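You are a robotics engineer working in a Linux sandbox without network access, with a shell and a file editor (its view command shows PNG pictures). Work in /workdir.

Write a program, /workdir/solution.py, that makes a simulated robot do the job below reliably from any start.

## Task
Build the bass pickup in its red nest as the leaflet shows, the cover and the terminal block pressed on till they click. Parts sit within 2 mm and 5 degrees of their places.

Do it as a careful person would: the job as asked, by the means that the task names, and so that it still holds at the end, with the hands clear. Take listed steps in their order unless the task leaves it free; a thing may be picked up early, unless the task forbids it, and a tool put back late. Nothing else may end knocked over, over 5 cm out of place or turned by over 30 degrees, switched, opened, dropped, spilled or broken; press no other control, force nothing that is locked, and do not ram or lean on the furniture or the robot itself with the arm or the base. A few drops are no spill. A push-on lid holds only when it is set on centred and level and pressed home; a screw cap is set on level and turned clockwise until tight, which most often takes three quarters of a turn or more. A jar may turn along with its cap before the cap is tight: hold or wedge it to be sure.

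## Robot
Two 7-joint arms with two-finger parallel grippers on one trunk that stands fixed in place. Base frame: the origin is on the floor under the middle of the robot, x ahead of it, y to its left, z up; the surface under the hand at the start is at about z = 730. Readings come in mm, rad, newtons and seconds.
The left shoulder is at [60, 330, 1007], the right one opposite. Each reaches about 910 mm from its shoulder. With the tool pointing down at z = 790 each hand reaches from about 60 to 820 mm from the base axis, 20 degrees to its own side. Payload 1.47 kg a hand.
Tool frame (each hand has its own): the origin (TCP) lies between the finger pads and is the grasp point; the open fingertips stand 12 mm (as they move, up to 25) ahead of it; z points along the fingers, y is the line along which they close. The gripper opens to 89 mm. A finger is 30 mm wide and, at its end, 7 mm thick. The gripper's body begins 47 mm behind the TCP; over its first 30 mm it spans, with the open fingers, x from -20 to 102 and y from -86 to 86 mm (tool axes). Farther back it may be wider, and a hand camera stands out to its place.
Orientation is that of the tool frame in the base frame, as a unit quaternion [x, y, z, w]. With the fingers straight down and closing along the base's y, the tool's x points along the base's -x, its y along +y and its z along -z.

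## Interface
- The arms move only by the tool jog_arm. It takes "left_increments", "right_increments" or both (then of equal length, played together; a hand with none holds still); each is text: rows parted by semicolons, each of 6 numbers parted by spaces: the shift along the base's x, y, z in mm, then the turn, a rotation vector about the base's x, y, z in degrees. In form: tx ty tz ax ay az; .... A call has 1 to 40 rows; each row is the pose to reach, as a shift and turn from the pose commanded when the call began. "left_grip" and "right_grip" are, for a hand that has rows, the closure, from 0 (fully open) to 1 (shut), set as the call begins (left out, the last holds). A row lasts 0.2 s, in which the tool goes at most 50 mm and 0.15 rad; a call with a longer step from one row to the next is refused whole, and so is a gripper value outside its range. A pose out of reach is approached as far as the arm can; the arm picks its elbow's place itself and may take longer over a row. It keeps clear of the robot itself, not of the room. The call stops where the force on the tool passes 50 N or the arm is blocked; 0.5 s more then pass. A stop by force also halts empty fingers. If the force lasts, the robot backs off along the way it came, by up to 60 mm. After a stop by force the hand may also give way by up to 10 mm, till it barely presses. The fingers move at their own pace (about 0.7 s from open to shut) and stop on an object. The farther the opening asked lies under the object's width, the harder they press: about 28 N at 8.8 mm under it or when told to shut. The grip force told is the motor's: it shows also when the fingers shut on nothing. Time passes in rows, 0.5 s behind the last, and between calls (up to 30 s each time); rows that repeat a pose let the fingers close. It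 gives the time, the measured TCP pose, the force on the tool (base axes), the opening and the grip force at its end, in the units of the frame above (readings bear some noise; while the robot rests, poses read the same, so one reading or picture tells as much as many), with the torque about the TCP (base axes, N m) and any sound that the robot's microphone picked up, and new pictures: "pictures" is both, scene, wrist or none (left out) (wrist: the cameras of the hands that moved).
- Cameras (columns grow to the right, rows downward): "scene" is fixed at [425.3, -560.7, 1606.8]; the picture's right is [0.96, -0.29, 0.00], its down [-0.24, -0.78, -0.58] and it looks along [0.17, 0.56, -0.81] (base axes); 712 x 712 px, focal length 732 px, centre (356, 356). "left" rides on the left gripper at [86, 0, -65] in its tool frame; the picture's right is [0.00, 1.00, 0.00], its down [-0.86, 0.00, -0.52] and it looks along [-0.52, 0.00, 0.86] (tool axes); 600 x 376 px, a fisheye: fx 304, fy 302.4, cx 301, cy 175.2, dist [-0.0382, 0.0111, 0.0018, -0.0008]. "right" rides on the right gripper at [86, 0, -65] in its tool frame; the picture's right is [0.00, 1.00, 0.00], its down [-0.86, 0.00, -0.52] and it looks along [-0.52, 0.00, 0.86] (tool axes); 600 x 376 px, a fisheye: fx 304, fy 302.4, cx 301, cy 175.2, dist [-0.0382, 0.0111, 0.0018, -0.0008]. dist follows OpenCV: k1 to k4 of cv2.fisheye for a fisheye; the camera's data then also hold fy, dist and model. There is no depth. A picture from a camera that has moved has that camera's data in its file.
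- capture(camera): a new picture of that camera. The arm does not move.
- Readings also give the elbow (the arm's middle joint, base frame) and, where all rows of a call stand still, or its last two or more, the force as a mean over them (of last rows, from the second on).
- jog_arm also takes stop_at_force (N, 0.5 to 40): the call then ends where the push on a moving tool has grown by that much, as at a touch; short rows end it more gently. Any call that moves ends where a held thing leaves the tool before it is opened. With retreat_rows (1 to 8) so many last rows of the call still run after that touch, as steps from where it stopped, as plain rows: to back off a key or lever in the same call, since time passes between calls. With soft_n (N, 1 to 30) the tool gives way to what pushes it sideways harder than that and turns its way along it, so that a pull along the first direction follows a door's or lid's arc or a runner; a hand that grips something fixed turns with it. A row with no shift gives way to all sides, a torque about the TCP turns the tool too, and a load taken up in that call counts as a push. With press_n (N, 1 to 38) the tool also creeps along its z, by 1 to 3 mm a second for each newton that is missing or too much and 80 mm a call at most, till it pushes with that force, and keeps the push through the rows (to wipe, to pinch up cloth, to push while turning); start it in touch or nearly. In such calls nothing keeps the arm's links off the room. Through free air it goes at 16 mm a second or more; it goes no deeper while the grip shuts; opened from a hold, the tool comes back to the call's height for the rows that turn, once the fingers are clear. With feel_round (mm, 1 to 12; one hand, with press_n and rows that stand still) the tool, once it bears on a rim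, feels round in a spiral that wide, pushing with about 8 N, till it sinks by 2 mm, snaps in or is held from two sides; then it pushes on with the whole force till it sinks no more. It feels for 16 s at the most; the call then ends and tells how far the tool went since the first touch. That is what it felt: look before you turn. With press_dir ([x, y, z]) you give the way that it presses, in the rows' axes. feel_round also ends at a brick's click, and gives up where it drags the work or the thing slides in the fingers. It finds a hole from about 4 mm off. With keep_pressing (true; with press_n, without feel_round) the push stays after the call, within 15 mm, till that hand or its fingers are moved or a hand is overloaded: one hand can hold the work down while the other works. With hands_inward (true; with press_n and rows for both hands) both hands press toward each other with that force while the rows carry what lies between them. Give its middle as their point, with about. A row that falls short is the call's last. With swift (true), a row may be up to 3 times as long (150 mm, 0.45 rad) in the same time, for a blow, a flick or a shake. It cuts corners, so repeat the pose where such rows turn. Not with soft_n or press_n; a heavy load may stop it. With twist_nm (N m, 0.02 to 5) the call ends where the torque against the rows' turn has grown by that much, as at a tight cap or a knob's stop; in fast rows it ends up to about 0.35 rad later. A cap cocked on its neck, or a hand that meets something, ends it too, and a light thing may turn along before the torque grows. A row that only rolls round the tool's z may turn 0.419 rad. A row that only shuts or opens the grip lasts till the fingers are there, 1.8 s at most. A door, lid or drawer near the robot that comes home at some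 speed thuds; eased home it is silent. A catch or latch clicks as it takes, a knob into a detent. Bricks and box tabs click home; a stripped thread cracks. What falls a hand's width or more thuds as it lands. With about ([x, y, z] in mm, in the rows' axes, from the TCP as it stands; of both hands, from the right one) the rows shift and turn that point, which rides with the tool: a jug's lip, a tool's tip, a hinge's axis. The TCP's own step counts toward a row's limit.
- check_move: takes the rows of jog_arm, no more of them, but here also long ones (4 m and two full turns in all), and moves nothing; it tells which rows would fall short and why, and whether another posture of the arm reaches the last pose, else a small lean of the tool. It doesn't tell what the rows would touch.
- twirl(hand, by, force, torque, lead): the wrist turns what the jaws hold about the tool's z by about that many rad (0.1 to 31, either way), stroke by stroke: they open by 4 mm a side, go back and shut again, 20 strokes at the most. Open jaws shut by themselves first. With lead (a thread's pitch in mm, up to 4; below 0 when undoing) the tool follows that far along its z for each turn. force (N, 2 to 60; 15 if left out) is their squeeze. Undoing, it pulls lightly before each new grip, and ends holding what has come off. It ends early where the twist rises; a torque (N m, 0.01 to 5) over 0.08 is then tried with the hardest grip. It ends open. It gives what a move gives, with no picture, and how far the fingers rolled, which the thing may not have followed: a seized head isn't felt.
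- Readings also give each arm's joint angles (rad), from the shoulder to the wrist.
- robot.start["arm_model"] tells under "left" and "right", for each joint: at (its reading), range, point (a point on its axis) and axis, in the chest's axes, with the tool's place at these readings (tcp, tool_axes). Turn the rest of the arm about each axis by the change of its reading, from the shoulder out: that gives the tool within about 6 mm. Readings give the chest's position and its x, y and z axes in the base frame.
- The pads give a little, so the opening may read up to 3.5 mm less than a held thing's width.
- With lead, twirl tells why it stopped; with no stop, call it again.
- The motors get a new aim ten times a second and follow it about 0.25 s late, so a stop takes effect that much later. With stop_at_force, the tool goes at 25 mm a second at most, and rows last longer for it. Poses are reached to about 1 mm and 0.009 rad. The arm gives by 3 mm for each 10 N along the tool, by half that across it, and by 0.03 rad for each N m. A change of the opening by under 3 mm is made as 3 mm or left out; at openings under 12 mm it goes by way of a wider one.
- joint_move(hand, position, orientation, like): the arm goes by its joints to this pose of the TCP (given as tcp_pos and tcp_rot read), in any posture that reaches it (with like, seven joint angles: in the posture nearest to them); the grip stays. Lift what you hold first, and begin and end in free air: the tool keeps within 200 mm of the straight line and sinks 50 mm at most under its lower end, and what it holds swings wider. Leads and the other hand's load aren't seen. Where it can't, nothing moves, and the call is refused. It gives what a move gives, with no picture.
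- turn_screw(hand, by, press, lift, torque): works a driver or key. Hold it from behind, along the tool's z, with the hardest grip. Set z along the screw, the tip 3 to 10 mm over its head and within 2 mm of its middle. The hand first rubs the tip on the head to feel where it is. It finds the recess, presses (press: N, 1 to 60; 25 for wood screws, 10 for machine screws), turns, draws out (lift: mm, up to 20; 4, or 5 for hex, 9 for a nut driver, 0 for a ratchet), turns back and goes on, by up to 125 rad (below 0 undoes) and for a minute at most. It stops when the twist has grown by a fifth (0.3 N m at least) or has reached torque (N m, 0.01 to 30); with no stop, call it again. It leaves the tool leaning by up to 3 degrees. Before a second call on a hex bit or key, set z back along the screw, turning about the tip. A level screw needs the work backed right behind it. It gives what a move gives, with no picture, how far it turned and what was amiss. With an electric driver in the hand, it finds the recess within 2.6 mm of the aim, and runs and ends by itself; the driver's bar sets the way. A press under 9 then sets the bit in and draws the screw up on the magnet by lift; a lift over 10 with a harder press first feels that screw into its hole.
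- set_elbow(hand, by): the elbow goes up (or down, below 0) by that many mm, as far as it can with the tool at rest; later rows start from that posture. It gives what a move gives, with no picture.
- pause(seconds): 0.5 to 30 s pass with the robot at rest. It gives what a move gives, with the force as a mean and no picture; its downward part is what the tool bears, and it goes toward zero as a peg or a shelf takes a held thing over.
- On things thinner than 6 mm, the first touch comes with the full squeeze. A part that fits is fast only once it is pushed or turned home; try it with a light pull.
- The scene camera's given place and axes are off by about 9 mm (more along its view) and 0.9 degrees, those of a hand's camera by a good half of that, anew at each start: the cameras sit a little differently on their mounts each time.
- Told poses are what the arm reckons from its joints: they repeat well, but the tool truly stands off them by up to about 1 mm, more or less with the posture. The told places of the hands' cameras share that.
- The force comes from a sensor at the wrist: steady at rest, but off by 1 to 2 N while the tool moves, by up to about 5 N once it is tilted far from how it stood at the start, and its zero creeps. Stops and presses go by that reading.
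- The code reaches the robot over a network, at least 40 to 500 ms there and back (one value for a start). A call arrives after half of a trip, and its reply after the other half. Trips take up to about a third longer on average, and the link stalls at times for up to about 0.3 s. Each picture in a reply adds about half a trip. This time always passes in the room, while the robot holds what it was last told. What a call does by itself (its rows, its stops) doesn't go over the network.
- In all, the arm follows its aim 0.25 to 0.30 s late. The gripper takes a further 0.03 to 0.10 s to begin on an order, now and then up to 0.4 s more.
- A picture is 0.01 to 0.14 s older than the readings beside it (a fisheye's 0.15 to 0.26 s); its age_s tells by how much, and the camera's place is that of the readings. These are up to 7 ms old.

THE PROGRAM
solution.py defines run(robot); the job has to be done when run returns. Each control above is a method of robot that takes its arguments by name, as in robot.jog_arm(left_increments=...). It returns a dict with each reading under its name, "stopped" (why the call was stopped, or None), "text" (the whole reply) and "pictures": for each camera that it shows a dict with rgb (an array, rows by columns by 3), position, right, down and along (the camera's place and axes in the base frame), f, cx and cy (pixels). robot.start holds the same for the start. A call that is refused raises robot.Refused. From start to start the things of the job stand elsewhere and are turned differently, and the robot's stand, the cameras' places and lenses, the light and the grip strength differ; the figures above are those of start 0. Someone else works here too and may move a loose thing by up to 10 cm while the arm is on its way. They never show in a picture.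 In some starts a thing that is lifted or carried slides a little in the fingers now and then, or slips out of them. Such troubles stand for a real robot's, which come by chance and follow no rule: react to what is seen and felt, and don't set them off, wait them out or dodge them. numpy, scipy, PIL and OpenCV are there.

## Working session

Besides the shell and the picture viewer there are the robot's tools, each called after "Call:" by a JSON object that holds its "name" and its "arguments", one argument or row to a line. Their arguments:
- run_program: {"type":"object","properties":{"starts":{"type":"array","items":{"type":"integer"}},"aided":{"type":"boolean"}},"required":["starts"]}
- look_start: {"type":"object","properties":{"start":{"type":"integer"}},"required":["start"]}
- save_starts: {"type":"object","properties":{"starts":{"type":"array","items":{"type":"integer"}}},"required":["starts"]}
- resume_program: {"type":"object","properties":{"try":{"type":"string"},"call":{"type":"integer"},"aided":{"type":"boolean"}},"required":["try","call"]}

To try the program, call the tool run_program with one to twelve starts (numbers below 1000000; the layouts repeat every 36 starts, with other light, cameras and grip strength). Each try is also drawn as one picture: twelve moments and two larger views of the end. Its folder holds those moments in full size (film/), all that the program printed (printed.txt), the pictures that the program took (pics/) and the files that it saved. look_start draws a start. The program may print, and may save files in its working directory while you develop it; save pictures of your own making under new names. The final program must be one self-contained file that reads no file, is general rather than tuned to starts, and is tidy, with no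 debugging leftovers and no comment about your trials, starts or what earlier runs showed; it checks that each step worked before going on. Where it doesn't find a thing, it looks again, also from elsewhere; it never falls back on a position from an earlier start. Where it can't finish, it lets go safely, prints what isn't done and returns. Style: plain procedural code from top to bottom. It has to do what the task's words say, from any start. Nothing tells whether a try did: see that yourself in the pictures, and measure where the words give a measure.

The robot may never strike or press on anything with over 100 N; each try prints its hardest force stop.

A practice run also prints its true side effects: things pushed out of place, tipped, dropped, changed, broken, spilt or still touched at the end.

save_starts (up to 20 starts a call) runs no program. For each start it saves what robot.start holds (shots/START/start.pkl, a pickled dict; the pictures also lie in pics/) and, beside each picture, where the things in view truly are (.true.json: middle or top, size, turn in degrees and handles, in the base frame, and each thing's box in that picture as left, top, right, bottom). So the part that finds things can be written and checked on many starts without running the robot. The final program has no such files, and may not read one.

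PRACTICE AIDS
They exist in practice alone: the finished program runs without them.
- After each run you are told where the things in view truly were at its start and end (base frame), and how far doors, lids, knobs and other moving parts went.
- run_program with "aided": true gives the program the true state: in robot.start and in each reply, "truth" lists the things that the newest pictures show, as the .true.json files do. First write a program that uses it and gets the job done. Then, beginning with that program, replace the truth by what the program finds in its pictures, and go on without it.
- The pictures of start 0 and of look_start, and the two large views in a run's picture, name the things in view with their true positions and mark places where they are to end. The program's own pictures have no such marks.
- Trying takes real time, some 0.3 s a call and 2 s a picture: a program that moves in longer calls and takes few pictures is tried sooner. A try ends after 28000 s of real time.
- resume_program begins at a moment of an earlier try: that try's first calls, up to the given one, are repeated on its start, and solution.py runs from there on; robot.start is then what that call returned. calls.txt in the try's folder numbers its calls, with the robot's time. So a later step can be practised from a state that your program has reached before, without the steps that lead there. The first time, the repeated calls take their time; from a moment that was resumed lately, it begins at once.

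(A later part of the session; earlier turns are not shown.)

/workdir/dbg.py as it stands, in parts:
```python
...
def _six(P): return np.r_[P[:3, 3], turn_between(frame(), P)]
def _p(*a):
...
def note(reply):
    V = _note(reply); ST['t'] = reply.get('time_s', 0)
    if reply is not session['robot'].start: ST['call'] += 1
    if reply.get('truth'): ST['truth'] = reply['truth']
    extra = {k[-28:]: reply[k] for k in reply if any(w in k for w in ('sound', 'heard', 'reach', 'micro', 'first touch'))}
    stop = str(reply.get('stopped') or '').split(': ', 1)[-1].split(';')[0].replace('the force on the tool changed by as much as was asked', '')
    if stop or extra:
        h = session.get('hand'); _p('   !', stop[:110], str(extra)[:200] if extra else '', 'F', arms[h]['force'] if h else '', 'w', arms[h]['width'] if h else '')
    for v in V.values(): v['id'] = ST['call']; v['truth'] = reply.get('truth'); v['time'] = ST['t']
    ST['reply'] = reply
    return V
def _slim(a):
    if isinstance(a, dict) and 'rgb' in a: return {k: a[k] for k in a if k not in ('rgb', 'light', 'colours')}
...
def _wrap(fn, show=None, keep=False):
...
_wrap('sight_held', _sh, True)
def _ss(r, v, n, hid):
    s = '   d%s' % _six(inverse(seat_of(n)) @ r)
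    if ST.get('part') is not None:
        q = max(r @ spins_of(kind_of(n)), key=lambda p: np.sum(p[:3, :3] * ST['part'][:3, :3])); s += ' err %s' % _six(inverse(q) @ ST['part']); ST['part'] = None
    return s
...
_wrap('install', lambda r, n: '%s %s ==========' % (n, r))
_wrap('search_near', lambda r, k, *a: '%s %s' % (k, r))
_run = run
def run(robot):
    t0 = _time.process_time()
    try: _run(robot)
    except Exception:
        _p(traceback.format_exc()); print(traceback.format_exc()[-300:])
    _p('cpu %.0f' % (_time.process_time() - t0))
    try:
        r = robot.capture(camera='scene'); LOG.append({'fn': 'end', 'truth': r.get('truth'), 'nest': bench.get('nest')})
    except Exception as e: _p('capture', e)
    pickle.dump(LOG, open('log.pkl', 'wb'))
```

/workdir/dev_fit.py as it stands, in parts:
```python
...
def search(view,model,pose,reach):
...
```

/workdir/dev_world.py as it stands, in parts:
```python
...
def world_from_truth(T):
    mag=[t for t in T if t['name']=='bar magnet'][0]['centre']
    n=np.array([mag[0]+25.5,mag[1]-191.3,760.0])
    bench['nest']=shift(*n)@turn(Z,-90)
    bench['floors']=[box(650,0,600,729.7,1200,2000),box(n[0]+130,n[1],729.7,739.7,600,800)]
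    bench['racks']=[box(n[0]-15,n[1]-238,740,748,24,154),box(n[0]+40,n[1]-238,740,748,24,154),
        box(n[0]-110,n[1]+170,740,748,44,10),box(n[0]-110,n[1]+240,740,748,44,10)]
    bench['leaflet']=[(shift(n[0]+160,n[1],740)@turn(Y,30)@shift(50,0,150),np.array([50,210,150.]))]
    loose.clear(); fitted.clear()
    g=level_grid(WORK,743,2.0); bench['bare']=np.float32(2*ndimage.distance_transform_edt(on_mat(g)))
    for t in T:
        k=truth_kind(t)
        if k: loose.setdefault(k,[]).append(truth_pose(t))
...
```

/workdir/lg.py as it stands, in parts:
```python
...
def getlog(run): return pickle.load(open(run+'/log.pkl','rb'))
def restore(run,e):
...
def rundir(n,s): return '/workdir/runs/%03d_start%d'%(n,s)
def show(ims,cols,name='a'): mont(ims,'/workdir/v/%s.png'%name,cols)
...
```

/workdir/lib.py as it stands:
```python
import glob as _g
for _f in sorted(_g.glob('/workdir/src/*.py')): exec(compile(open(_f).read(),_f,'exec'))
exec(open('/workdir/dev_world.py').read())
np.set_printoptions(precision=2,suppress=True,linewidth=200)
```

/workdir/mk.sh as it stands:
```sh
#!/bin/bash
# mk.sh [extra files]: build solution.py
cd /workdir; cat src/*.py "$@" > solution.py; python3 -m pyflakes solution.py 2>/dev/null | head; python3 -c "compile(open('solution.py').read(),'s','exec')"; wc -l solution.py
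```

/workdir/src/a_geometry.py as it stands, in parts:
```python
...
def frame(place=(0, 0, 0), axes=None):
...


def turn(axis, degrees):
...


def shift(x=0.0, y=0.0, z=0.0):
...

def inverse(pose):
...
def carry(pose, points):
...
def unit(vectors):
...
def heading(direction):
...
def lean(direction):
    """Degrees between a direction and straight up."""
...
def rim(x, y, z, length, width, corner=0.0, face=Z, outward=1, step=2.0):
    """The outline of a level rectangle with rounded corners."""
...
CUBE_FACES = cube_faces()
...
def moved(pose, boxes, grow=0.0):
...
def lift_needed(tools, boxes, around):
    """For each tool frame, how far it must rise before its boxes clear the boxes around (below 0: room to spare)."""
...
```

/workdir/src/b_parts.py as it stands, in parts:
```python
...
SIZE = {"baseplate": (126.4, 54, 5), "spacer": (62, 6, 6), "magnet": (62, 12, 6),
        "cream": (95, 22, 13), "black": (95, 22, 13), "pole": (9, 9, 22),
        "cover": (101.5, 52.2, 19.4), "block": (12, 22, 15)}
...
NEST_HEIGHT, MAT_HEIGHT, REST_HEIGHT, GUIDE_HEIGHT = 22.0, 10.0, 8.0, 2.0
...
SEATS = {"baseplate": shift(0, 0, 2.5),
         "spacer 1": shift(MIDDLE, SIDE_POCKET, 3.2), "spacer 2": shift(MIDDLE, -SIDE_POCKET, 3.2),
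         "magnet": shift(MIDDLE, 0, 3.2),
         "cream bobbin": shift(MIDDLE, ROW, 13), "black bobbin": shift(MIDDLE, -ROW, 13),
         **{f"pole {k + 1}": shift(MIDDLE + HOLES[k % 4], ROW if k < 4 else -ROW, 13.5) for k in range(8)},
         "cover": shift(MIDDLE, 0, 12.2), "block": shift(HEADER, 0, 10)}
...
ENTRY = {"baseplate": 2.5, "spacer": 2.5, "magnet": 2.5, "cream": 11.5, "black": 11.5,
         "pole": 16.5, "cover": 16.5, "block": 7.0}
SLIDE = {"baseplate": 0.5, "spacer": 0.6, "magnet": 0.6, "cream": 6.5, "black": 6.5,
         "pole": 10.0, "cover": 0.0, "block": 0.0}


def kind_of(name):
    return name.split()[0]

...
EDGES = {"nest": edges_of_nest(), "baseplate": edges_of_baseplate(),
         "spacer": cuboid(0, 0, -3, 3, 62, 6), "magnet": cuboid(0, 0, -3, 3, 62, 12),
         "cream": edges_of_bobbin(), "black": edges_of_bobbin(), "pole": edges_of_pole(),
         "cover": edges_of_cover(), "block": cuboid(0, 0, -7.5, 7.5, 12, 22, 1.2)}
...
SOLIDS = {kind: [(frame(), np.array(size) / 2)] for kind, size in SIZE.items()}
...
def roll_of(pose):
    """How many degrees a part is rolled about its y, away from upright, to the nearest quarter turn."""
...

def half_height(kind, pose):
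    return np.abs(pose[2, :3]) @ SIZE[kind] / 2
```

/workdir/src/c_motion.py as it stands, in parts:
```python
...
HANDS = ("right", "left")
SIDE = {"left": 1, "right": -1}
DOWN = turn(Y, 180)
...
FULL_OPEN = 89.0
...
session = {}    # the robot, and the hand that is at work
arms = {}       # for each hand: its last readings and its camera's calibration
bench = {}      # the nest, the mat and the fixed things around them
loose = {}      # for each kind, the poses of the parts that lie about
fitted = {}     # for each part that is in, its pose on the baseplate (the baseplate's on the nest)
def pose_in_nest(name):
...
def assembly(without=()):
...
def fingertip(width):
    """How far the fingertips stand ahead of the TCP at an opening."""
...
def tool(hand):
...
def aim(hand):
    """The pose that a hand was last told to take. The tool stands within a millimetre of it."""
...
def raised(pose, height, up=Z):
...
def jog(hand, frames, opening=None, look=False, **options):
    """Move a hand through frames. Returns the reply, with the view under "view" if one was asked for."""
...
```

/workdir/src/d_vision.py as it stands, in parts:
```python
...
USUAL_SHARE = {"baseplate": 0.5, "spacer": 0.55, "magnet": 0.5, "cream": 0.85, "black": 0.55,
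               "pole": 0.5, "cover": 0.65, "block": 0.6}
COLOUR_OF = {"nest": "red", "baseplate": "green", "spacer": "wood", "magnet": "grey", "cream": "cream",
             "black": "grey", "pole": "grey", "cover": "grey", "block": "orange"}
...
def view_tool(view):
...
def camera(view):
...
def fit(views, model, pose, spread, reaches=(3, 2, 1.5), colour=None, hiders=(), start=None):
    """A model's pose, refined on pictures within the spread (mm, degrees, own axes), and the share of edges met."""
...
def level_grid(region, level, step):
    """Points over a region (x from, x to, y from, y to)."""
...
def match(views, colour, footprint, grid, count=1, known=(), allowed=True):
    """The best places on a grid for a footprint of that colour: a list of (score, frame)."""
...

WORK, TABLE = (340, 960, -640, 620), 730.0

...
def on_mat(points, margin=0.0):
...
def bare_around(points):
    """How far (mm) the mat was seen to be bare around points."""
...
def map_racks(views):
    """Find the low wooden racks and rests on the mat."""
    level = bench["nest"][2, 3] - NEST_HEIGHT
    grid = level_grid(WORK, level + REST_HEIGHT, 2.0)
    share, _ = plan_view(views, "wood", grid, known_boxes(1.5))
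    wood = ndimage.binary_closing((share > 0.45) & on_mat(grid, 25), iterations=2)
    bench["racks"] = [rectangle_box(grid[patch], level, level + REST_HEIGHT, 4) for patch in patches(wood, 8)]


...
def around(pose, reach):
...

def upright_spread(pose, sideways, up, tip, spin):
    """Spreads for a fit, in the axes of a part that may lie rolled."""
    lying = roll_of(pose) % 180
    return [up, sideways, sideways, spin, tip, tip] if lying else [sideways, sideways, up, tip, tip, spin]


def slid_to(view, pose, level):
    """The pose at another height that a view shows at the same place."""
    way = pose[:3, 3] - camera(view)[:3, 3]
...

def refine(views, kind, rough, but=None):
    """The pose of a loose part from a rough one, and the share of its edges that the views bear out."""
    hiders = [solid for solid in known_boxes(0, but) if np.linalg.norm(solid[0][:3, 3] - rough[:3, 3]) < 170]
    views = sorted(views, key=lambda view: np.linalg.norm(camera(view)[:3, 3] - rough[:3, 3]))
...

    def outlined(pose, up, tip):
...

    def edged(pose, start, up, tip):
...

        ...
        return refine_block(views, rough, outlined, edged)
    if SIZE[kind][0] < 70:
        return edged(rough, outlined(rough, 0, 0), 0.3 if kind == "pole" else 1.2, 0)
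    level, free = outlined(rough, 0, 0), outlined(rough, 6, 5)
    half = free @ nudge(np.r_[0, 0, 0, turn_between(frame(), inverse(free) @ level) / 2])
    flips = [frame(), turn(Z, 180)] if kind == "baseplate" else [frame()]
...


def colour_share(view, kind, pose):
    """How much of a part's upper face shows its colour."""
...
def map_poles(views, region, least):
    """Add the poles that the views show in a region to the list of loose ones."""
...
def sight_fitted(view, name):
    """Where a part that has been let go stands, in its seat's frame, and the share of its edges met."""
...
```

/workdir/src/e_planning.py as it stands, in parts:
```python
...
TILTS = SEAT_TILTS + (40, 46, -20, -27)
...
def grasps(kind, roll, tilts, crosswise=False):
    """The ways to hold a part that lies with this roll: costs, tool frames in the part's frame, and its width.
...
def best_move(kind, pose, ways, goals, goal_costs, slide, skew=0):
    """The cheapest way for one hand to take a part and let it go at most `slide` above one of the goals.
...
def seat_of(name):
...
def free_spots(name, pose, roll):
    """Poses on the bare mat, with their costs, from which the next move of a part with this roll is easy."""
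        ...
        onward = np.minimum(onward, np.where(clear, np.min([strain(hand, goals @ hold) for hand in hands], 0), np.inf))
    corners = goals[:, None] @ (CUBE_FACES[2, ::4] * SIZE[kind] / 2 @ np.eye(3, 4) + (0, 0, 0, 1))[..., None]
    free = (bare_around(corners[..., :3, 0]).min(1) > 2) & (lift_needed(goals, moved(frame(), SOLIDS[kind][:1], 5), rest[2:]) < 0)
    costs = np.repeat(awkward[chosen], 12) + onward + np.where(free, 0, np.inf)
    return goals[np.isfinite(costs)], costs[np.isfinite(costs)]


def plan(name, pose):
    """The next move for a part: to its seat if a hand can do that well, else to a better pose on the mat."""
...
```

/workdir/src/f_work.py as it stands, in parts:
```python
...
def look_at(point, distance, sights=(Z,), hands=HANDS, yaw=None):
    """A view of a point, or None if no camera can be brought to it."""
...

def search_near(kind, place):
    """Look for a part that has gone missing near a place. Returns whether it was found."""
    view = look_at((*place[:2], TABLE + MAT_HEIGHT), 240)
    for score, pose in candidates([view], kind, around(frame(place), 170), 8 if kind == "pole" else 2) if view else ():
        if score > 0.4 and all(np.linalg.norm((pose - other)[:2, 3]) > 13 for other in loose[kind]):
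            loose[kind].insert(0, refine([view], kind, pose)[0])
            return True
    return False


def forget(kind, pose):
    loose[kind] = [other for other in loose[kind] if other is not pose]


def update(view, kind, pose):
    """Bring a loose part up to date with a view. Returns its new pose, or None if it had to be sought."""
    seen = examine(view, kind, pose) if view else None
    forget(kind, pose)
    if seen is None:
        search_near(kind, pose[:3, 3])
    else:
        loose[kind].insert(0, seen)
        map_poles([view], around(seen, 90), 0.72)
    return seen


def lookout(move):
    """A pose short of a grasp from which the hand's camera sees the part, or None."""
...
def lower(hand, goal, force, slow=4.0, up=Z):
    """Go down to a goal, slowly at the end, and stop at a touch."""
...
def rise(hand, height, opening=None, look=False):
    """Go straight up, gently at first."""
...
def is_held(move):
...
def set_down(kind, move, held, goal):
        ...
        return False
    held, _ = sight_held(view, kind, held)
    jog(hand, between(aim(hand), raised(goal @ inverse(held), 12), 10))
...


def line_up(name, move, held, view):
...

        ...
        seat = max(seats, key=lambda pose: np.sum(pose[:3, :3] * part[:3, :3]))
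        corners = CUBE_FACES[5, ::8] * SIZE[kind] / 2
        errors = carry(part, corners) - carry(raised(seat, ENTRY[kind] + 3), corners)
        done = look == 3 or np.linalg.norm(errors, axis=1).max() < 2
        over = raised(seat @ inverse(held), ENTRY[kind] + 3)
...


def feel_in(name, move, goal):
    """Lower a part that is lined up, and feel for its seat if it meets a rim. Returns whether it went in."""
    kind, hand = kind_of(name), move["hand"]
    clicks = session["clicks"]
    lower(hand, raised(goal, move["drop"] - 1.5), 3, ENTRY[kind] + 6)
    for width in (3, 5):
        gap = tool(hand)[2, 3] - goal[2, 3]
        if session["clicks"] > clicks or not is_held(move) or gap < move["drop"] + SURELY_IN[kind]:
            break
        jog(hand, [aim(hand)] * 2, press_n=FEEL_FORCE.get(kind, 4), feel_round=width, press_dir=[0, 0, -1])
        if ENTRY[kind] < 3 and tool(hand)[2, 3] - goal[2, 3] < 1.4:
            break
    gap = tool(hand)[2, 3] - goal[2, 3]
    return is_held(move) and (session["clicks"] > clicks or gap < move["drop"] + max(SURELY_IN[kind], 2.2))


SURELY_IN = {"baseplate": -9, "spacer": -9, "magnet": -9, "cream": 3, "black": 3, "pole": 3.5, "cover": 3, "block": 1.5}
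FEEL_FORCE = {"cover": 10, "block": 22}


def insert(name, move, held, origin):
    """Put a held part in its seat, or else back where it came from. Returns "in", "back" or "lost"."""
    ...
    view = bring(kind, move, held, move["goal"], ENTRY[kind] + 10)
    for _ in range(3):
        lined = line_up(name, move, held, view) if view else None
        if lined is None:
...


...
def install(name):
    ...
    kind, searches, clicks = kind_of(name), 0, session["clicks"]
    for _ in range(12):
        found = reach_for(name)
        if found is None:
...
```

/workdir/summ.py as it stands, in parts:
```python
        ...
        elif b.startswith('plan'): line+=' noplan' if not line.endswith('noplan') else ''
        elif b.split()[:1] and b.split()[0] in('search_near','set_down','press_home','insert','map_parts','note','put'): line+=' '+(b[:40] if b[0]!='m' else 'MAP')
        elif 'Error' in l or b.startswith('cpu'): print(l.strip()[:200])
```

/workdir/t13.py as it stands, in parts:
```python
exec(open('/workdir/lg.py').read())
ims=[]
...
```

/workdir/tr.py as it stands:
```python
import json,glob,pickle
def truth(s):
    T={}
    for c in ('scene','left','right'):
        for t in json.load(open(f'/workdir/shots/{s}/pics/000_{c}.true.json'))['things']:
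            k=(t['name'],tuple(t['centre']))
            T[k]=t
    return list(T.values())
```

```bash
cd /workdir && cat > ed.py <<'EOF'
def sub(path, old, new, n=1):
    path='/workdir/src/'+path if '/' not in path else path
    s=open(path).read(); assert s.count(old)>=1, (path, old[:60])
    if n==1: assert s.count(old)==1, (path, old[:60], s.count(old))
    open(path,'w').write(s.replace(old,new))
def swap(path, name, new):
    """replace a whole top-level function"""
    import re
    path='/workdir/src/'+path
    s=open(path).read(); m=re.search(r'^def %s\(.*?(?=^\S|\Z)'%name, s, re.S|re.M)
    m=re.search(r'^def %s\((?:.*\n)(?:(?:[ \t].*|)\n)*'%name, s+'\n', re.M); assert m, name
    tail=s[m.end():]
    open(path,'w').write((s[:m.start()]+(new.strip('\n')+'\n\n\n' if new.strip() else '')+tail).rstrip('\n')+'\n')
EOF
python3 - <<'EOF'
import sys; sys.path.insert(0,'/workdir')
from ed import *
d='d_vision.py'
sub(d,'WORK, TABLE = (340,','WORK, TABLE = (310,')
swap(d,'candidates','''
def floors_for(kind, but, on_nest):
    """What a part may lie on: its height, a test for places over it, and the boxes that hide the part there."""
    long, nest = SIZE[kind][0] > 70, bench["nest"]
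    mat, known = nest[2, 3] - NEST_HEIGHT, known_boxes(2.5, but)
    floors = [(mat, lambda grid: on_mat(grid, -60 if long else -5), known)]
    if kind in ("spacer", "magnet"):
        floors.append((mat + REST_HEIGHT, on_mat, known))
    else:
        floors.append((mat - MAT_HEIGHT, lambda grid: ~on_mat(grid, -40 if long else 1), known))
    if on_nest:
        alike = [name for name in fitted if COLOUR_OF[kind_of(name)] == COLOUR_OF[kind]]
        known = [solid for name in alike for solid in moved(pose_in_nest(name), SOLIDS[kind_of(name)], 1.0)]
        known += known_boxes(2.5, but, False)
        tops = {0} | {round((inverse(nest) @ pose_in_nest(name))[2, 3] + SIZE[kind_of(name)][2] / 2) for name in fitted}
        floors += [(nest[2, 3] + top, lambda grid: (np.abs(carry(inverse(nest), grid))[..., :2] < (95, 50)).all(-1), known)
                   for top in tops]
    return floors


def candidates(views, kind, region, count, but=None, on_nest=False):
    """Rough poses, with their scores and the best first, at which the views may show a part."""
    length, width, height = SIZE[kind]
    ways = {"pole": [(0, (9, 9), 22), (90, (22, 7), 7)], "block": [(90, (15, 22), 12)]}.get(
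        kind, [(0, (length, width), height)])
    found, kept = [], []
    for (floor, over, known), (roll, footprint, top) in product(floors_for(kind, but, on_nest), ways):
        grid = level_grid(region, floor + top, 2.5 if length > 70 else 1.5)
        allowed = over(grid)
        for score, pose in match(views, COLOUR_OF[kind], footprint, grid, count, known, allowed) if allowed.any() else ():
            found.append((score, pose @ shift(z=half_height(kind, turn(Y, roll)) - top) @ turn(Y, roll)))
    for score, pose in sorted(found, key=lambda item: -item[0]):
        if all(np.linalg.norm((pose - other)[:2, 3]) > (20 if roll_of(pose) else 13) for _, other in kept):
            kept.append((score, pose))
    return kept[:count]
''')
swap(d,'known_boxes','''
def known_boxes(grow, but=None, with_nest=True):
    """Boxes for the leaflet, the nest and the larger parts, except the part at that pose."""
    boxes = bench["leaflet"] + (assembly() if with_nest else [])
    for kind in loose.keys() - {"pole"}:
        boxes += [solid for pose in loose[kind] if pose is not but for solid in moved(pose, SOLIDS[kind])]
    return moved(frame(), boxes, grow)
''')
sub(d,'''def refine(views, kind, rough, but=None):
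    """The pose of a loose part from a rough one, and the share of its edges that the views bear out."""''',
'''def refine(views, kind, rough, but=None, fallen=False):
    """The pose of a loose part from a rough one, and the share of its edges that the views bear out.

    A small part keeps about its height and its slope, unless it may have fallen."""''')
sub(d,'''    if SIZE[kind][0] < 70:
        return edged(rough, outlined(rough, 0, 0), 0.3 if kind == "pole" else 1.2, 0)
''','''    if SIZE[kind][0] < 70:
        up, tip = (5, 0 if kind == "pole" else (0, 8)) if fallen else (0.3 if kind == "pole" else 1.2, 0)
        return edged(rough, outlined(rough, up if fallen else 0, tip), up, tip)
''')
swap(d,'upright_spread','''
def upright_spread(pose, sideways, up, tip, spin):
    """Spreads for a fit, in the axes of a part that may lie rolled. The tip may differ between its x and y."""
    about_x, about_y = np.broadcast_to(tip, 2)
    if roll_of(pose) % 180:
        return [up, sideways, sideways, spin, about_y, about_x]
    return [sideways, sideways, up, about_x, about_y, spin]
''')
swap(d,'examine','''
def judge(views, kind, rough, but=None, fallen=False):
    """How well views bear out a part near a rough pose (about 1 if they do), and its refined pose."""
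    pose, share = refine(views, kind, rough, but, fallen)
    return share * min(max(colour_share(view, kind, pose) for view in views) / 0.4, 1) / USUAL_SHARE[kind], pose


def is_new(kind, pose, but=None):
    """Whether a pose is apart from those of the loose parts of its kind that are known already."""
    return all(np.linalg.norm((pose - other)[:2, 3]) > (15 if roll_of(pose) or roll_of(other) else 9)
               for other in loose[kind] if other is not but)


def examine(view, kind, guess):
    """The pose of a part that is thought to lie at a guess, from one close view; None if it doesn't show."""
    results = [judge([view], kind, guess, guess)]
    if results[0][0] < 0.85:
        results += [judge([view], kind, pose, guess)
                    for score, pose in candidates([view], kind, around(guess, 130), 3 if kind == "pole" else 1, guess)
                    if score > 0.3 and is_new(kind, pose, guess)]
    merit, pose = max(results, key=lambda result: result[0])
    return pose if merit > 0.55 else None
''')
f='f_work.py'
swap(f,'search_near','''
def search_near(kind, place):
    """Look from two sides for a part that has fallen or been moved near a place. Returns whether it was found."""
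    point = (*place[:2], TABLE + MAT_HEIGHT)
    views = [view for view in (look_at(point, 215, [Z + s * 0.4 * Y]) for s in (1, -1)) if view]
    found = candidates(views, kind, around(frame(place), 170), 9 if kind == "pole" else 3, on_nest=True) if views else []
    results = [judge(views, kind, pose, fallen=True) for score, pose in found if score > 0.3 and is_new(kind, pose)]
    merit, pose = max(results, key=lambda result: result[0], default=(0, None))
    if merit > 0.45:
        loose[kind].insert(0, pose)
    return merit > 0.45
''')
swap(f,'update','''
def update(view, kind, pose):
    """Bring a loose part up to date with a view. Returns its new pose, or None if it had to be sought."""
    seen = examine(view, kind, pose) if view else None
    forget(kind, pose)
    if seen is None or np.linalg.norm((seen - pose)[:3, 3]) > 12:
        if not search_near(kind, (pose if seen is None else seen)[:3, 3]) and seen is not None:
            loose[kind].insert(0, seen)
        return None
    loose[kind].insert(0, seen)
    map_poles([view], around(seen, 90), 0.72)
    return seen
''')
EOF
grep -n "map_poles" src/*.py; sed -n '/^def map_poles/,/^def map_parts/p' src/d_vision.py
```

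```text
src/d_vision.py:486:def map_poles(views, region, least):
src/d_vision.py:504:    map_poles(views, WORK, 0.45)
src/f_work.py:70:    map_poles([view], around(seen, 90), 0.72)
def map_poles(views, region, least):
    """Add the poles that the views show in a region to the list of loose ones."""
    poles = loose.setdefault("pole", [])
    wanted = sum(kind_of(name) == "pole" for name in SEATS if name not in fitted)
    for score, pose in candidates(views, "pole", region, wanted) if wanted else ():
        if score > least and all(np.linalg.norm((pose - other)[:2, 3]) > (20 if roll_of(pose) or roll_of(other) else 13)
                                 for other in poles):
            poles.append(pose)


def map_parts(views):
```

```bash
cd /workdir && python3 - <<'EOF'
import sys; sys.path.insert(0,'/workdir')
from ed import *
d='d_vision.py'; f='f_work.py'; b='b_parts.py'
swap(d,'sight_held','''
def sight_held(view, kind, held):
    """A held part's pose in the tool's frame, from where it was last known, and how well its edges are met."""
    long = SIZE[kind][0] > 50
    spread = np.array([2, 0.4, 1, 0.7 if long else 0.2, 1.5 if long else 0.7, 0 if kind == "pole" else 1.0])
    pads = shift(z=fingertip(view["width"]) - 3)

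    def slid(x, z, angle):
        prior = view_tool(view) @ pads @ shift(x, 0, z) @ turn(Y, angle) @ inverse(pads) @ held
        pose, share = fit([view], EDGES[kind], prior, spread, (6, 4, 3, 2, 1.5, 1.5))
        return share * (0.85 if x or z or angle else 1), inverse(view_tool(view)) @ pose

    results = [slid(*step) for step in ((0, 0, 0), (4, 0, 0), (-4, 0, 0), (0, 3, 0), (0, 0, 5), (0, 0, -5))]
    if max(share for share, _ in results) < 0.7 * USUAL_SHARE[kind]:
        results += [slid(*step) for step in product(range(-20, 21, 5) if long else (-4, 0, 4), (0, 4), (-12, -6, 0, 6, 12))]
    share, pose = max(results, key=lambda result: result[0])
    return pose, share
''')
sub(f,'''

SURELY_IN = {"baseplate": -9, "spacer": -9, "magnet": -9, "cream": 3, "black": 3, "pole": 3.5, "cover": 3, "block": 1.5}
FEEL_FORCE = {"cover": 10, "block": 22}
''','')
sub(b,'''         "pole": 10.0, "cover": 0.0, "block": 0.0}
''','''         "pole": 10.0, "cover": 0.0, "block": 0.0}
# How far above its seat a part may stop and yet surely be in its guides; the flat ones are always felt in.
SURELY_IN = {"cream": 3.0, "black": 3.0, "pole": 3.5, "cover": 3.0, "block": 1.5}
FEEL_FORCE = {"cover": 10, "block": 22}
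''')
swap(f,'feel_in','''
def feel_in(name, move, goal):
    """Lower a part that is lined up, and feel for its seat if it meets a rim. Returns whether it went in."""
    kind, hand = kind_of(name), move["hand"]
    clicks = session["clicks"]

    def is_in():
        error = (tool(hand) - goal)[:3, 3]
        deep = error[2] < move["drop"] + SURELY_IN.get(kind, 1.2) and np.hypot(*error[:2]) < 4.5
        return deep or session["clicks"] > clicks

    lower(hand, raised(goal, move["drop"] - 1.5), 3, ENTRY[kind] + 6)
    for width in (3, 5):
        if not is_held(move) or (is_in() and (kind in SURELY_IN or width > 3)):
            break
        jog(hand, [aim(hand)] * 2, press_n=FEEL_FORCE.get(kind, 4), feel_round=width, press_dir=[0, 0, -1])
    return is_held(move) and is_in()
''')
swap(f,'check','''
def is_seated(kind, offset, share):
    corners = carry(offset, CUBE_FACES[2, ::8] * SIZE[kind] / 2) - CUBE_FACES[2, ::8] * SIZE[kind] / 2
    return (share > 0.5 * USUAL_SHARE[kind] and np.abs(corners[:, :2]).max() < 1.8
            and corners[:, 2].max() < 2.0 + 0.01 * SIZE[kind][0])


def check(name):
    """Look at a part that has been let go. Note it as fitted if it sits in its seat, else as loose."""
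    kind, seat = kind_of(name), seat_of(name)
    view = rise(session["hand"], 18, FULL_OPEN, look=True)["view"]
    sightings = [sight_fitted(view, name)]
    if not is_seated(kind, *sightings[0]):
        other_side = 2 * Z - unit((camera(view) - seat)[:3, 3] * (1, 1, 0))
        view = look_at(seat[:3, 3], 135, [other_side], [session["hand"]])
        sightings += [sight_fitted(view, name)] if view else []
    if is_seated(kind, *sightings[-1]):
        offset = sightings[-1][0]
        fitted[name] = SEATS[name] @ shift(*offset[:2, 3]) @ turn(Z, heading(offset[:3, 0]))
        return True
    offset, share = max(sightings, key=lambda sighting: sighting[1])
    if share > 0.6 * USUAL_SHARE[kind]:
        loose[kind].insert(0, seat @ offset)
    else:
        search_near(kind, seat[:3, 3])
    return False
''')
sub(f,'for _ in range(12):\n        found','for _ in range(7):\n        found')
sub(f,'''    for _ in range(3):
        lined''','''    for _ in range(2):
        lined''')
EOF
python3 - <<'EOF'
s=open('/workdir/dbg.py').read()
s=s.replace("    ST['reply'] = reply\n","    ST['reply'] = reply\n    if 'left_elbow' in reply and reply['left_elbow'][1] > ST.get('elbow', (0,))[0]: ST['elbow'] = (reply['left_elbow'][1], ST['call'])\n")
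s=s.replace("_p('cpu %.0f' % (_time.process_time() - t0))","_p('cpu %.0f' % (_time.process_time() - t0), 'elbow', ST.get('elbow'), 'nest', bench['nest'][:3, 3] if 'nest' in bench else None)")
s=s.replace("_wrap('search_near', lambda r, k, *a: '%s %s' % (k, r))","_wrap('search_near', lambda r, k, *a: '%s %s %s' % (k, r, _six(loose[k][0]) if r else ''))\n_wrap('check', lambda r, n: '' if r else n + ' NOT SEATED')\n_wrap('judge', lambda r, v, k, *a, **kw: ('%s %s %.2f' % (k, _six(r[1]), r[0])) if kw.get('fallen') else '')\n_wrap('candidates', None, True)")
s=s.replace("def _ss(r, v, n, hid):","def _ss(r, v, n, hid):")
open('/workdir/dbg.py','w').write(s)
s=open('/workdir/summ.py').read()
s=s.replace("'insert','map_parts'","'insert','check','map_parts'")
open('/workdir/summ.py','w').write(s)
EOF
./mk.sh dbg.py; python3 -c "
exec(open('/workdir/lib.py').read()); print(CUBE_FACES[2,::8], CUBE_FACES[5,::8])"
```

```text
1704 solution.py
[[-1.  1. -1.]
 [-1.  1.  1.]
 [ 1.  1.  1.]
 [ 1.  1. -1.]] [[ 1. -1.  1.]
 [ 1. -1. -1.]
 [-1. -1. -1.]
 [-1. -1.  1.]]
```

```bash
cd /workdir && python3 - <<'EOF'
import sys; sys.path.insert(0,'/workdir')
from ed import *
sub('b_parts.py','''def half_height(kind, pose):''','''def corners_of(kind):
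    return np.array(list(product((-0.5, 0.5), repeat=3))) * SIZE[kind]


def half_height(kind, pose):''')
sub('f_work.py','''        corners = CUBE_FACES[5, ::8] * SIZE[kind] / 2
        errors = carry(part, corners) - carry(raised(seat, ENTRY[kind] + 3), corners)
''','''        errors = carry(part, corners_of(kind)) - carry(raised(seat, ENTRY[kind] + 3), corners_of(kind))
''')
sub('f_work.py','''    corners = carry(offset, CUBE_FACES[2, ::8] * SIZE[kind] / 2) - CUBE_FACES[2, ::8] * SIZE[kind] / 2
    return (share > 0.5 * USUAL_SHARE[kind] and np.abs(corners[:, :2]).max() < 1.8
            and corners[:, 2].max() < 2.0 + 0.01 * SIZE[kind][0])''','''    errors = carry(offset, corners_of(kind)) - corners_of(kind)
    return (share > 0.5 * USUAL_SHARE[kind] and np.abs(errors[:, :2]).max() < 1.8
            and errors[:, 2].max() < 2.0 + 0.01 * SIZE[kind][0])''')
sub('e_planning.py','''    corners = goals[:, None] @ (CUBE_FACES[2, ::4] * SIZE[kind] / 2 @ np.eye(3, 4) + (0, 0, 0, 1))[..., None]
    free = (bare_around(corners[..., :3, 0]).min(1) > 2) & (lift_needed(goals, moved(frame(), SOLIDS[kind][:1], 5), rest[2:]) < 0)
''','''    corners = corners_of(kind) @ goals[:, :3, :3].transpose(0, 2, 1) + goals[:, None, :3, 3]
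    free = (bare_around(corners).min(1) > 2) & (lift_needed(goals, moved(frame(), SOLIDS[kind][:1], 5), rest[2:]) < 0)
''')
EOF
./mk.sh dbg.py
cat > t14.py <<'EOF'
exec(open('/workdir/lg.py').read())
for s in (145,146,147,148,149,150):
    run=rundir(13,s); L=getlog(run)
    M=[e for e in L if e['fn']=='map_parts'][0]
    E=[e for e in L if e['fn']=='plan' and e['result'] is None]
    e=E[1]; name,pose=restore(run,e); bench['bare']=M['bare'].astype(np.float32)
    session.update(failed=[],hand=e['hand'])
    pose=min(loose[kind_of(name)],key=lambda p:np.abs(p-pose).sum())
    t=time.time(); m=plan(name,pose)
    print(s,name,pose[:3,3],'roll %.1f pitch %.1f'%(np.degrees(np.arcsin(pose[2,1])),np.degrees(np.arcsin(pose[2,0]))),None if m is None else (m['hand'],round(m['cost'],1),m['seat'],m['opening'],m['grasp'][:3,3],lean(-m['grasp'][:3,2])),'%.1fs'%(time.time()-t))
EOF
python3 t14.py; for s in 0 1 2 3 4 5 6 7 8 9 10 11; do echo $((s*3)) $((s*3+1)) $((s*3+2)); done | xargs -P 6 -L1 python3 t_plan.py 2>&1 | sort -n | cut -c1-250; nproc
```

```text
1707 solution.py
145 baseplate [458.19 233.56 738.25] roll -8.0 pitch 5.2 ('left', np.float64(1.3), True, np.float64(64.0), array([ 0.  , -0.  , 20.67]), np.float64(8.103207011311657e-05)) 0.0s
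146 baseplate [460.26 -40.04 739.09] roll -10.4 pitch 1.4 ('left', np.float64(2.0), True, np.float64(64.0), array([-0.  ,  0.  , 20.67]), np.float64(8.103207011311657e-05)) 0.0s
147 baseplate [469.6  149.51 739.82] roll -14.3 pitch 3.3 ('left', np.float64(3.2), True, np.float64(64.0), array([ 1.52,  0.  , 22.33]), np.float64(7.000000000466606)) 0.0s
148 baseplate [514.06  -2.87 739.13] roll -9.4 pitch 5.1 ('right', np.float64(1.5), True, np.float64(64.0), array([ 0.  , -0.  , 20.67]), np.float64(8.103207011311657e-05)) 0.0s
149 cover [508.34 -29.86 746.07] roll -5.0 pitch 6.9 ('left', np.float64(1.7), True, np.float64(62.2), array([ 2.76,  0.  , 20.03]), np.float64(7.000000000466606)) 0.0s
150 cover [454.13 -54.54 745.34] roll -7.9 pitch -5.1 ('right', np.float64(0.2), True, np.float64(62.2), array([ 0.  , -0.  , 18.37]), np.float64(8.103207011311657e-05)) 0.0s
0 [702. -76.] 1s spa L33/33(14,d0) | mag L20/20(7,d0) | cre L26/26(8,d0) | blo R-22/56(12,d1) R0/0(1,d0)
1 [652.  74.] 2s blo R0/0(4,d0) R-22/56(12,d3) R0/0(1,d0)
2 [652.  24.] 2s pol FAIL | blo L-22/56(12,d1) L0/0(1,d0)
3 [652. -26.] 2s blo R0/0(4,d0) R-22/56(13,d3) R0/0(1,d0)
4 [ 704. -126.] 3s spa R33/33(13,d0) | spa L26/26(10,d0) | cre L20/20(9,d0) R0/0(1,d0) | bla L0/0(5,d0) R0/0(2,d5) | blo R14/14(6,d0) R-22/56(14,d3) R0/0(1,d0)
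5 [702.  24.] 2s cre L26/26(22,d0,sk-45) L7/7(2,d0) | blo R-22/56(15,d1) R7/7(1,d0)
6 [652. -26.] 2s cre R33/33(11,d0) | blo R48/-30(21,d0) R0/0(1,d0)
7 [654.  74.] 2s pol R48/-42(26,d0) L0/0(3,d4) | blo L-22/56(11,d1) L0/0(1,d0)
8 [652.  74.] 2s pol FAIL | blo R-22/56(11,d1) R0/0(1,d0)
9 [704. -76.] 2s spa L33/33(14,d0) | mag L26/26(8,d0) | cre L33/33(23,d0,sk-30) R7/7(2,d0) | blo R-22/56(12,d1) R0/0(1,d0)
10 [652. -26.] 2s bla L14/14(10,d0,sk15) L0/0(2,d5) | blo R7/7(4,d0) R-22/56(12,d3) R0/0(1,d0)
11 [652. -26.] 2s blo R-22/56(12,d1) R0/0(1,d0)
12 [652. -76.] 2s cre L20/20(14,d0,sk30) R0/0(1,d0) | blo R48/-30(21,d0) R0/0(1,d0)
13 [ 702. -126.] 2s spa R33/33(12,d0) | spa L26/26(10,d0) | cre L26/26(20,d0,sk30) R0/0(1,d0) | bla L14/14(8,d0) R0/0(2,d5) | blo R7/7(5,d0,x) L-22/56(14,d3) R0/0(1,d0)
14 [654.  74.] 2s blo R-22/56(11,d1) R0/0(1,d0)
15 [702.  74.] 2s blo L26/26(13,d1) L-22/56(13,d3) L7/7(2,d0)
16 [ 702. -126.] 2s spa R33/33(13,d0) | spa L26/26(10,d0) | cre L26/26(19,d0,sk30) R0/0(1,d0) | blo R48/-30(21,d0) R0/0(1,d0)
17 [702.  74.] 2s cre L33/33(23,d0,sk-30) L0/0(1,d0) | bla L20/20(12,d0,sk-15) L0/0(2,d5) | blo L20/20(8,d0,x) R-22/56(14,d3) L7/7(2,d0)
18 [702.  24.] 2s cre L26/26(14,d0,sk15) L7/7(2,d0) | bla L20/20(18,d0,sk45) L0/0(2,d5) | pol FAIL | blo R48/-30(21,d0) R7/7(1,d0)
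19 [652.  74.] 2s blo L-22/56(12,d1) L0/0(1,d0)
20 [652. -26.] 2s blo R0/0(4,d0) R-22/56(13,d3) R0/0(1,d0)
21 [652. -26.] 2s blo R0/0(4,d0) R-22/56(12,d3) R-22/56(13,d3) R0/0(1,d0)
22 [654. -26.] 2s blo R0/0(4,d0) R-22/56(13,d3) R0/0(1,d0)
23 [652.  74.] 2s cre L7/7(9,d0,sk15) L0/0(0,d0) | blo R-22/56(12,d1) R0/0(1,d0)
24 [652. -26.] 2s blo R-22/56(12,d1) R0/0(1,d0)
25 [652. -26.] 2s blo R7/7(5,d0) R-22/56(12,d3) R0/0(1,d0)
26 [704.  74.] 1s cre L26/26(14,d0,sk-15) L0/0(1,d0) | cov R26/26(7,d0) | blo R-22/56(12,d1) L7/7(2,d0)
27 [652. -26.] 2s blo R-22/56(11,d1) R0/0(1,d0)
28 [652. -26.] 2s cre L26/26(16,d0,sk30) L0/0(0,d0) | pol R-26/57(18,d1) R0/0(2,d4) | blo R0/0(4,d0) R-22/56(13,d3) R0/0(1,d0)
29 [652. -26.] 1s blo R-22/56(12,d1) R0/0(1,d0)
30 [652.  74.] 2s blo R14/14(6,d0) R-22/56(12,d3) R0/0(1,d0)
31 [652. -76.] 2s cre L26/26(16,d0,sk-30) R0/0(1,d0) | blo R48/-30(21,d0) R0/0(1,d0)
32 [652.  74.] 2s cre L40/40(22,d0,sk-15) L0/0(0,d0) | pol FAIL | blo R-22/56(12,d1) R0/0(1,d0)
33 [652.  74.] 2s cre L26/26(11,d0) | blo R-26/52(18,d2) R0/0(1,d0)
34 [702.  24.] 1s cre L26/26(11,d0) | blo R-22/56(13,d1) R7/7(1,d0)
35 [ 652. -126.] 2s cre L46/46(25,d0) R0/0(1,d0) | blo R-22/56(11,d1) R0/0(1,d0)
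2
```

```bash
cd /workdir && sed 's#/workdir/src/#/workdir/src_old2/#' lib.py > lib_old.py && sed 's#lib.py#lib_old.py#' t_plan.py > t_plan_old.py && python3 t_plan_old.py 0 2 4 8 18 32 7 | cut -c1-250
```

```text
0 [702. -76.] 1s spa L33/33(14,d0) | mag L20/20(7,d0) | cre L26/26(8,d0) | blo R-22/56(12,d1) R0/0(1,d0)
2 [652.  24.] 2s pol FAIL | blo L-22/56(12,d1) L0/0(1,d0)
4 [ 704. -126.] 2s spa R33/33(13,d0) | spa L26/26(10,d0) | cre L20/20(9,d0) R0/0(1,d0) | bla L0/0(5,d0) R0/0(2,d5) | blo R14/14(6,d0) R-22/56(14,d3) R0/0(1,d0)
8 [652.  74.] 2s pol FAIL | blo R-22/56(11,d1) R0/0(1,d0)
18 [702.  24.] 2s cre L26/26(14,d0,sk15) L7/7(2,d0) | bla L20/20(18,d0,sk45) L0/0(2,d5) | pol FAIL | blo R48/-30(21,d0) R7/7(1,d0)
32 [652.  74.] 2s cre L40/40(22,d0,sk-15) L0/0(0,d0) | pol FAIL | blo R-22/56(12,d1) R0/0(1,d0)
7 [654.  74.] 2s pol R48/-42(26,d0) L0/0(3,d4) | blo L-22/56(11,d1) L0/0(1,d0)
```

```bash
cd /workdir && cat > t15.py <<'EOF'
exec(open('lib.py').read())
from tr import truth
def prep(s):
    world_from_truth(truth(s)); session.clear(); session['failed']=[]
    for h in HANDS: arms[h]=dict(offset=np.zeros(3),told=shift(400,470*SIDE[h],950)@DOWN)
    fitted['baseplate']=SEATS['baseplate']; loose['baseplate']=[]
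prep(0); pose=loose['spacer'][0]; print(pose[:3,3])
g,c=free_spots('spacer 1',pose,0); print(len(g),c.min() if len(g) else None, g[c.argmin()][:3,3])
m=best_move('spacer',pose,grasps('spacer',0,TILTS),g,c+3,1.0); print(m['cost'])
for s in (2,8,18,32,7,28):
    prep(s)
    for t in truth(s):
        if 'pole' in t['name'] and t['tilt']>45: print(s,t)
    pose=[p for p in loose['pole'] if roll_of(p)][0]; print(pose[:3,3], bench['floors'][1][0][:3,3]-bench['floors'][1][1])
    print(sorted(np.linalg.norm(p[:2,3]-pose[:2,3]).round() for k in loose for p in loose[k])[:4])
EOF
python3 t15.py
```

```text
[667.  215.  750.7]Traceback (most recent call last):
  File "/workdir/t15.py", line 8, in <module>
    g,c=free_spots('spacer 1',pose,0); print(len(g),c.min() if len(g) else None, g[c.argmin()][:3,3])
                                                                                   ~~~~~~~~^^
ValueError: attempt to get argmin of an empty sequence
```

```bash
cd /workdir && sed -i 's/,760.0\])/,761.7])/' dev_world.py && python3 t15.py | cut -c1-250;  for s in 0 1 2 3 4 5 6 7 8 9 10 11; do echo $((s*3)) $((s*3+1)) $((s*3+2)); done | xargs -P 2 -L1 python3 t_plan.py 2>&1 | sort -n | cut -c1-250
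```

```text
[667.  215.  750.7]
300 0.75 [580.    0.  742.7]
5.022222222222222
2 {'name': 'pole piece', 'centre': [466.0, 123.0, 735.0], 'size': [9.0, 9.0, 22.0], 'yaw': 84.0, 'tilt': 90, 'foot_top_z': [728.0, 741.0], 'box': [547, 95, 559, 113]}
[466.  123.  734.2] [ 482.5 -376.3  729.7]
[np.float64(0.0), np.float64(84.0), np.float64(98.0), np.float64(155.0)]
8 {'name': 'pole piece', 'centre': [464.0, -184.0, 735.0], 'size': [9.0, 9.0, 22.0], 'yaw': -92.0, 'tilt': 90, 'foot_top_z': [730.0, 739.0], 'box': [267, 134, 274, 150]}
[ 464.  -184.   734.2] [ 482.5 -326.3  729.7]
[np.float64(0.0), np.float64(89.0), np.float64(158.0), np.float64(226.0)]
18 {'name': 'pole piece', 'centre': [516.0, -242.0, 735.0], 'size': [9.0, 9.0, 22.0], 'yaw': -87.0, 'tilt': 90, 'foot_top_z': [728.0, 741.0], 'box': [279, 121, 288, 138]}
[ 516.  -242.   734.2] [ 532.5 -376.3  729.7]
[np.float64(0.0), np.float64(103.0), np.float64(157.0), np.float64(205.0)]
32 {'name': 'pole piece', 'centre': [465.0, 110.0, 735.0], 'size': [9.0, 9.0, 22.0], 'yaw': -86.0, 'tilt': 90, 'foot_top_z': [728.0, 741.0], 'box': [491, 118, 500, 134]}
[465.  110.  734.2] [ 482.5 -326.3  729.7]
[np.float64(0.0), np.float64(81.0), np.float64(224.0), np.float64(233.0)]
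7 {'name': 'pole piece', 'centre': [461.0, -97.0, 735.0], 'size': [9.0, 9.0, 22.0], 'yaw': 90.0, 'tilt': 90, 'foot_top_z': [728.0, 741.0], 'box': [278, 113, 286, 130]}
[461.  -97.  734.2] [ 483.5 -326.3  729.7]
[np.float64(0.0), np.float64(41.0), np.float64(85.0), np.float64(92.0)]
28 {'name': 'pole piece', 'centre': [462.0, -186.0, 735.0], 'size': [9.0, 9.0, 22.0], 'yaw': -89.0, 'tilt': 90, 'foot_top_z': [728.0, 741.0], 'box': [350, 122, 358, 139]}
[ 462.  -186.   734.2] [ 482.5 -426.3  729.7]
[np.float64(0.0), np.float64(65.0), np.float64(90.0), np.float64(115.0)]
0 [702. -76.] 1s spa L0/0(5,d0) R0/0(3,d0) | mag L26/26(8,d0) | cre L26/26(8,d0) | blo R-22/56(11,d0) R0/0(1,d0)
1 [652.  74.] 2s blo R0/0(4,d0) R-22/56(10,d0) R0/0(1,d0)
2 [652.  24.] 2s pol R0/0(4,d0) R-26/57(17,d1) R0/0(3,d4) | blo L-22/56(11,d0) L0/0(1,d0)
3 [652. -26.] 2s blo R0/0(4,d0) R-22/56(11,d0) R0/0(1,d0)
4 [ 704. -126.] 2s spa L0/0(5,d0) R0/0(2,d0) | spa L26/26(10,d0) | cre L20/20(9,d0) R0/0(1,d0) | bla L0/0(5,d0) R0/0(2,d5) | blo R48/-30(22,d3) R0/0(1,d0)
5 [702.  24.] 1s cre L26/26(22,d0,sk-45) L7/7(2,d0) | blo R-22/56(15,d0) R7/7(1,d0)
6 [652. -26.] 2s cre R33/33(11,d0) | blo R48/-30(21,d1) R0/0(1,d0)
7 [654.  74.] 2s pol R48/-42(24,d1) L0/0(3,d4) | blo L-22/56(10,d0) L0/0(1,d0)
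8 [652.  74.] 1s pol R-26/57(17,d1) L0/0(3,d4) | blo R-22/56(11,d0) R0/0(1,d0)
9 [704. -76.] 2s spa L0/0(6,d0) R0/0(3,d0) | mag L26/26(8,d0) | cre L33/33(23,d0,sk-30) R7/7(2,d0) | blo R-22/56(11,d0) R0/0(1,d0)
10 [652. -26.] 2s bla L14/14(10,d0,sk15) L0/0(2,d5) | blo R7/7(4,d0) R-22/56(10,d0) R0/0(1,d0)
11 [652. -26.] 1s blo R-22/56(11,d0) R0/0(1,d0)
12 [652. -76.] 2s cre L20/20(14,d0,sk30) R0/0(1,d0) | blo R48/-30(21,d1) R0/0(1,d0)
13 [ 702. -126.] 2s spa L0/0(6,d0) R0/0(2,d0) | spa L26/26(10,d0) | cre L26/26(20,d0,sk30) R0/0(1,d0) | bla L14/14(8,d0) R0/0(2,d5) | blo R7/7(5,d0,x) L-22/56(12,d0) R0/0(1,d0)
14 [654.  74.] 1s blo R-22/56(11,d0) R0/0(1,d0)
15 [702.  74.] 1s blo L26/26(12,d0) L-22/56(11,d0) L7/7(2,d0)
16 [ 702. -126.] 2s spa L0/0(5,d0) R0/0(2,d0) | spa L26/26(10,d0) | cre L26/26(19,d0,sk30) R0/0(1,d0) | blo R48/-30(21,d0) R0/0(1,d0)
17 [702.  74.] 1s cre L33/33(23,d0,sk-30) L0/0(1,d0) | bla L20/20(12,d0,sk-15) L0/0(2,d5) | blo L20/20(8,d0,x) R-22/56(12,d0) L7/7(2,d0)
18 [702.  24.] 2s cre L26/26(14,d0,sk15) L7/7(2,d0) | bla L20/20(18,d0,sk45) L0/0(2,d5) | pol R0/0(5,d0) R-26/57(17,d1) L7/7(3,d4) | blo R48/-30(21,d0) R7/7(1,d0)
19 [652.  74.] 2s blo L-22/56(11,d0) L0/0(1,d0)
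20 [652. -26.] 2s blo R0/0(4,d0) R-22/56(11,d0) R0/0(1,d0)
21 [652. -26.] 2s blo R0/0(4,d0) R-22/56(11,d1) R-22/56(11,d0) R0/0(1,d0)
22 [654. -26.] 2s blo R-7/-7(4,d0) R-22/56(11,d0) R0/0(1,d0)
23 [652.  74.] 1s cre L7/7(9,d0,sk15) L0/0(0,d0) | blo R-22/56(12,d0) R0/0(1,d0)
24 [652. -26.] 1s blo R-22/56(11,d0) R0/0(1,d0)
25 [652. -26.] 2s blo R7/7(5,d0) R-22/56(10,d0) R0/0(1,d0)
26 [704.  74.] 1s cre L26/26(14,d0,sk-15) L0/0(1,d0) | cov R26/26(7,d0) | blo R-22/56(11,d0) L7/7(2,d0)
27 [652. -26.] 1s blo R-22/56(11,d0) R0/0(1,d0)
28 [652. -26.] 2s cre L26/26(16,d0,sk30) L0/0(0,d0) | pol R-26/57(17,d1) R0/0(2,d4) | blo R0/0(4,d0) R-22/56(11,d0) R0/0(1,d0)
29 [652. -26.] 1s blo R-22/56(11,d0) R0/0(1,d0)
30 [652.  74.] 2s blo R14/14(6,d0) R-22/56(10,d0) R0/0(1,d0)
31 [652. -76.] 2s cre L26/26(16,d0,sk-30) R0/0(1,d0) | blo R48/-30(21,d1) R0/0(1,d0)
32 [652.  74.] 2s cre L40/40(22,d0,sk-15) L0/0(0,d0) | pol L-26/57(17,d1) L0/0(2,d4) | blo R-22/56(12,d0) R0/0(1,d0)
33 [652.  74.] 1s cre L26/26(11,d0) | blo R-26/52(18,d0) R0/0(1,d0)
34 [702.  24.] 1s cre L26/26(11,d0) | blo R-22/56(12,d0) R7/7(1,d0)
35 [ 652. -126.] 1s cre L46/46(25,d0) R0/0(1,d0) | blo R-22/56(10,d0) R0/0(1,d0)
```

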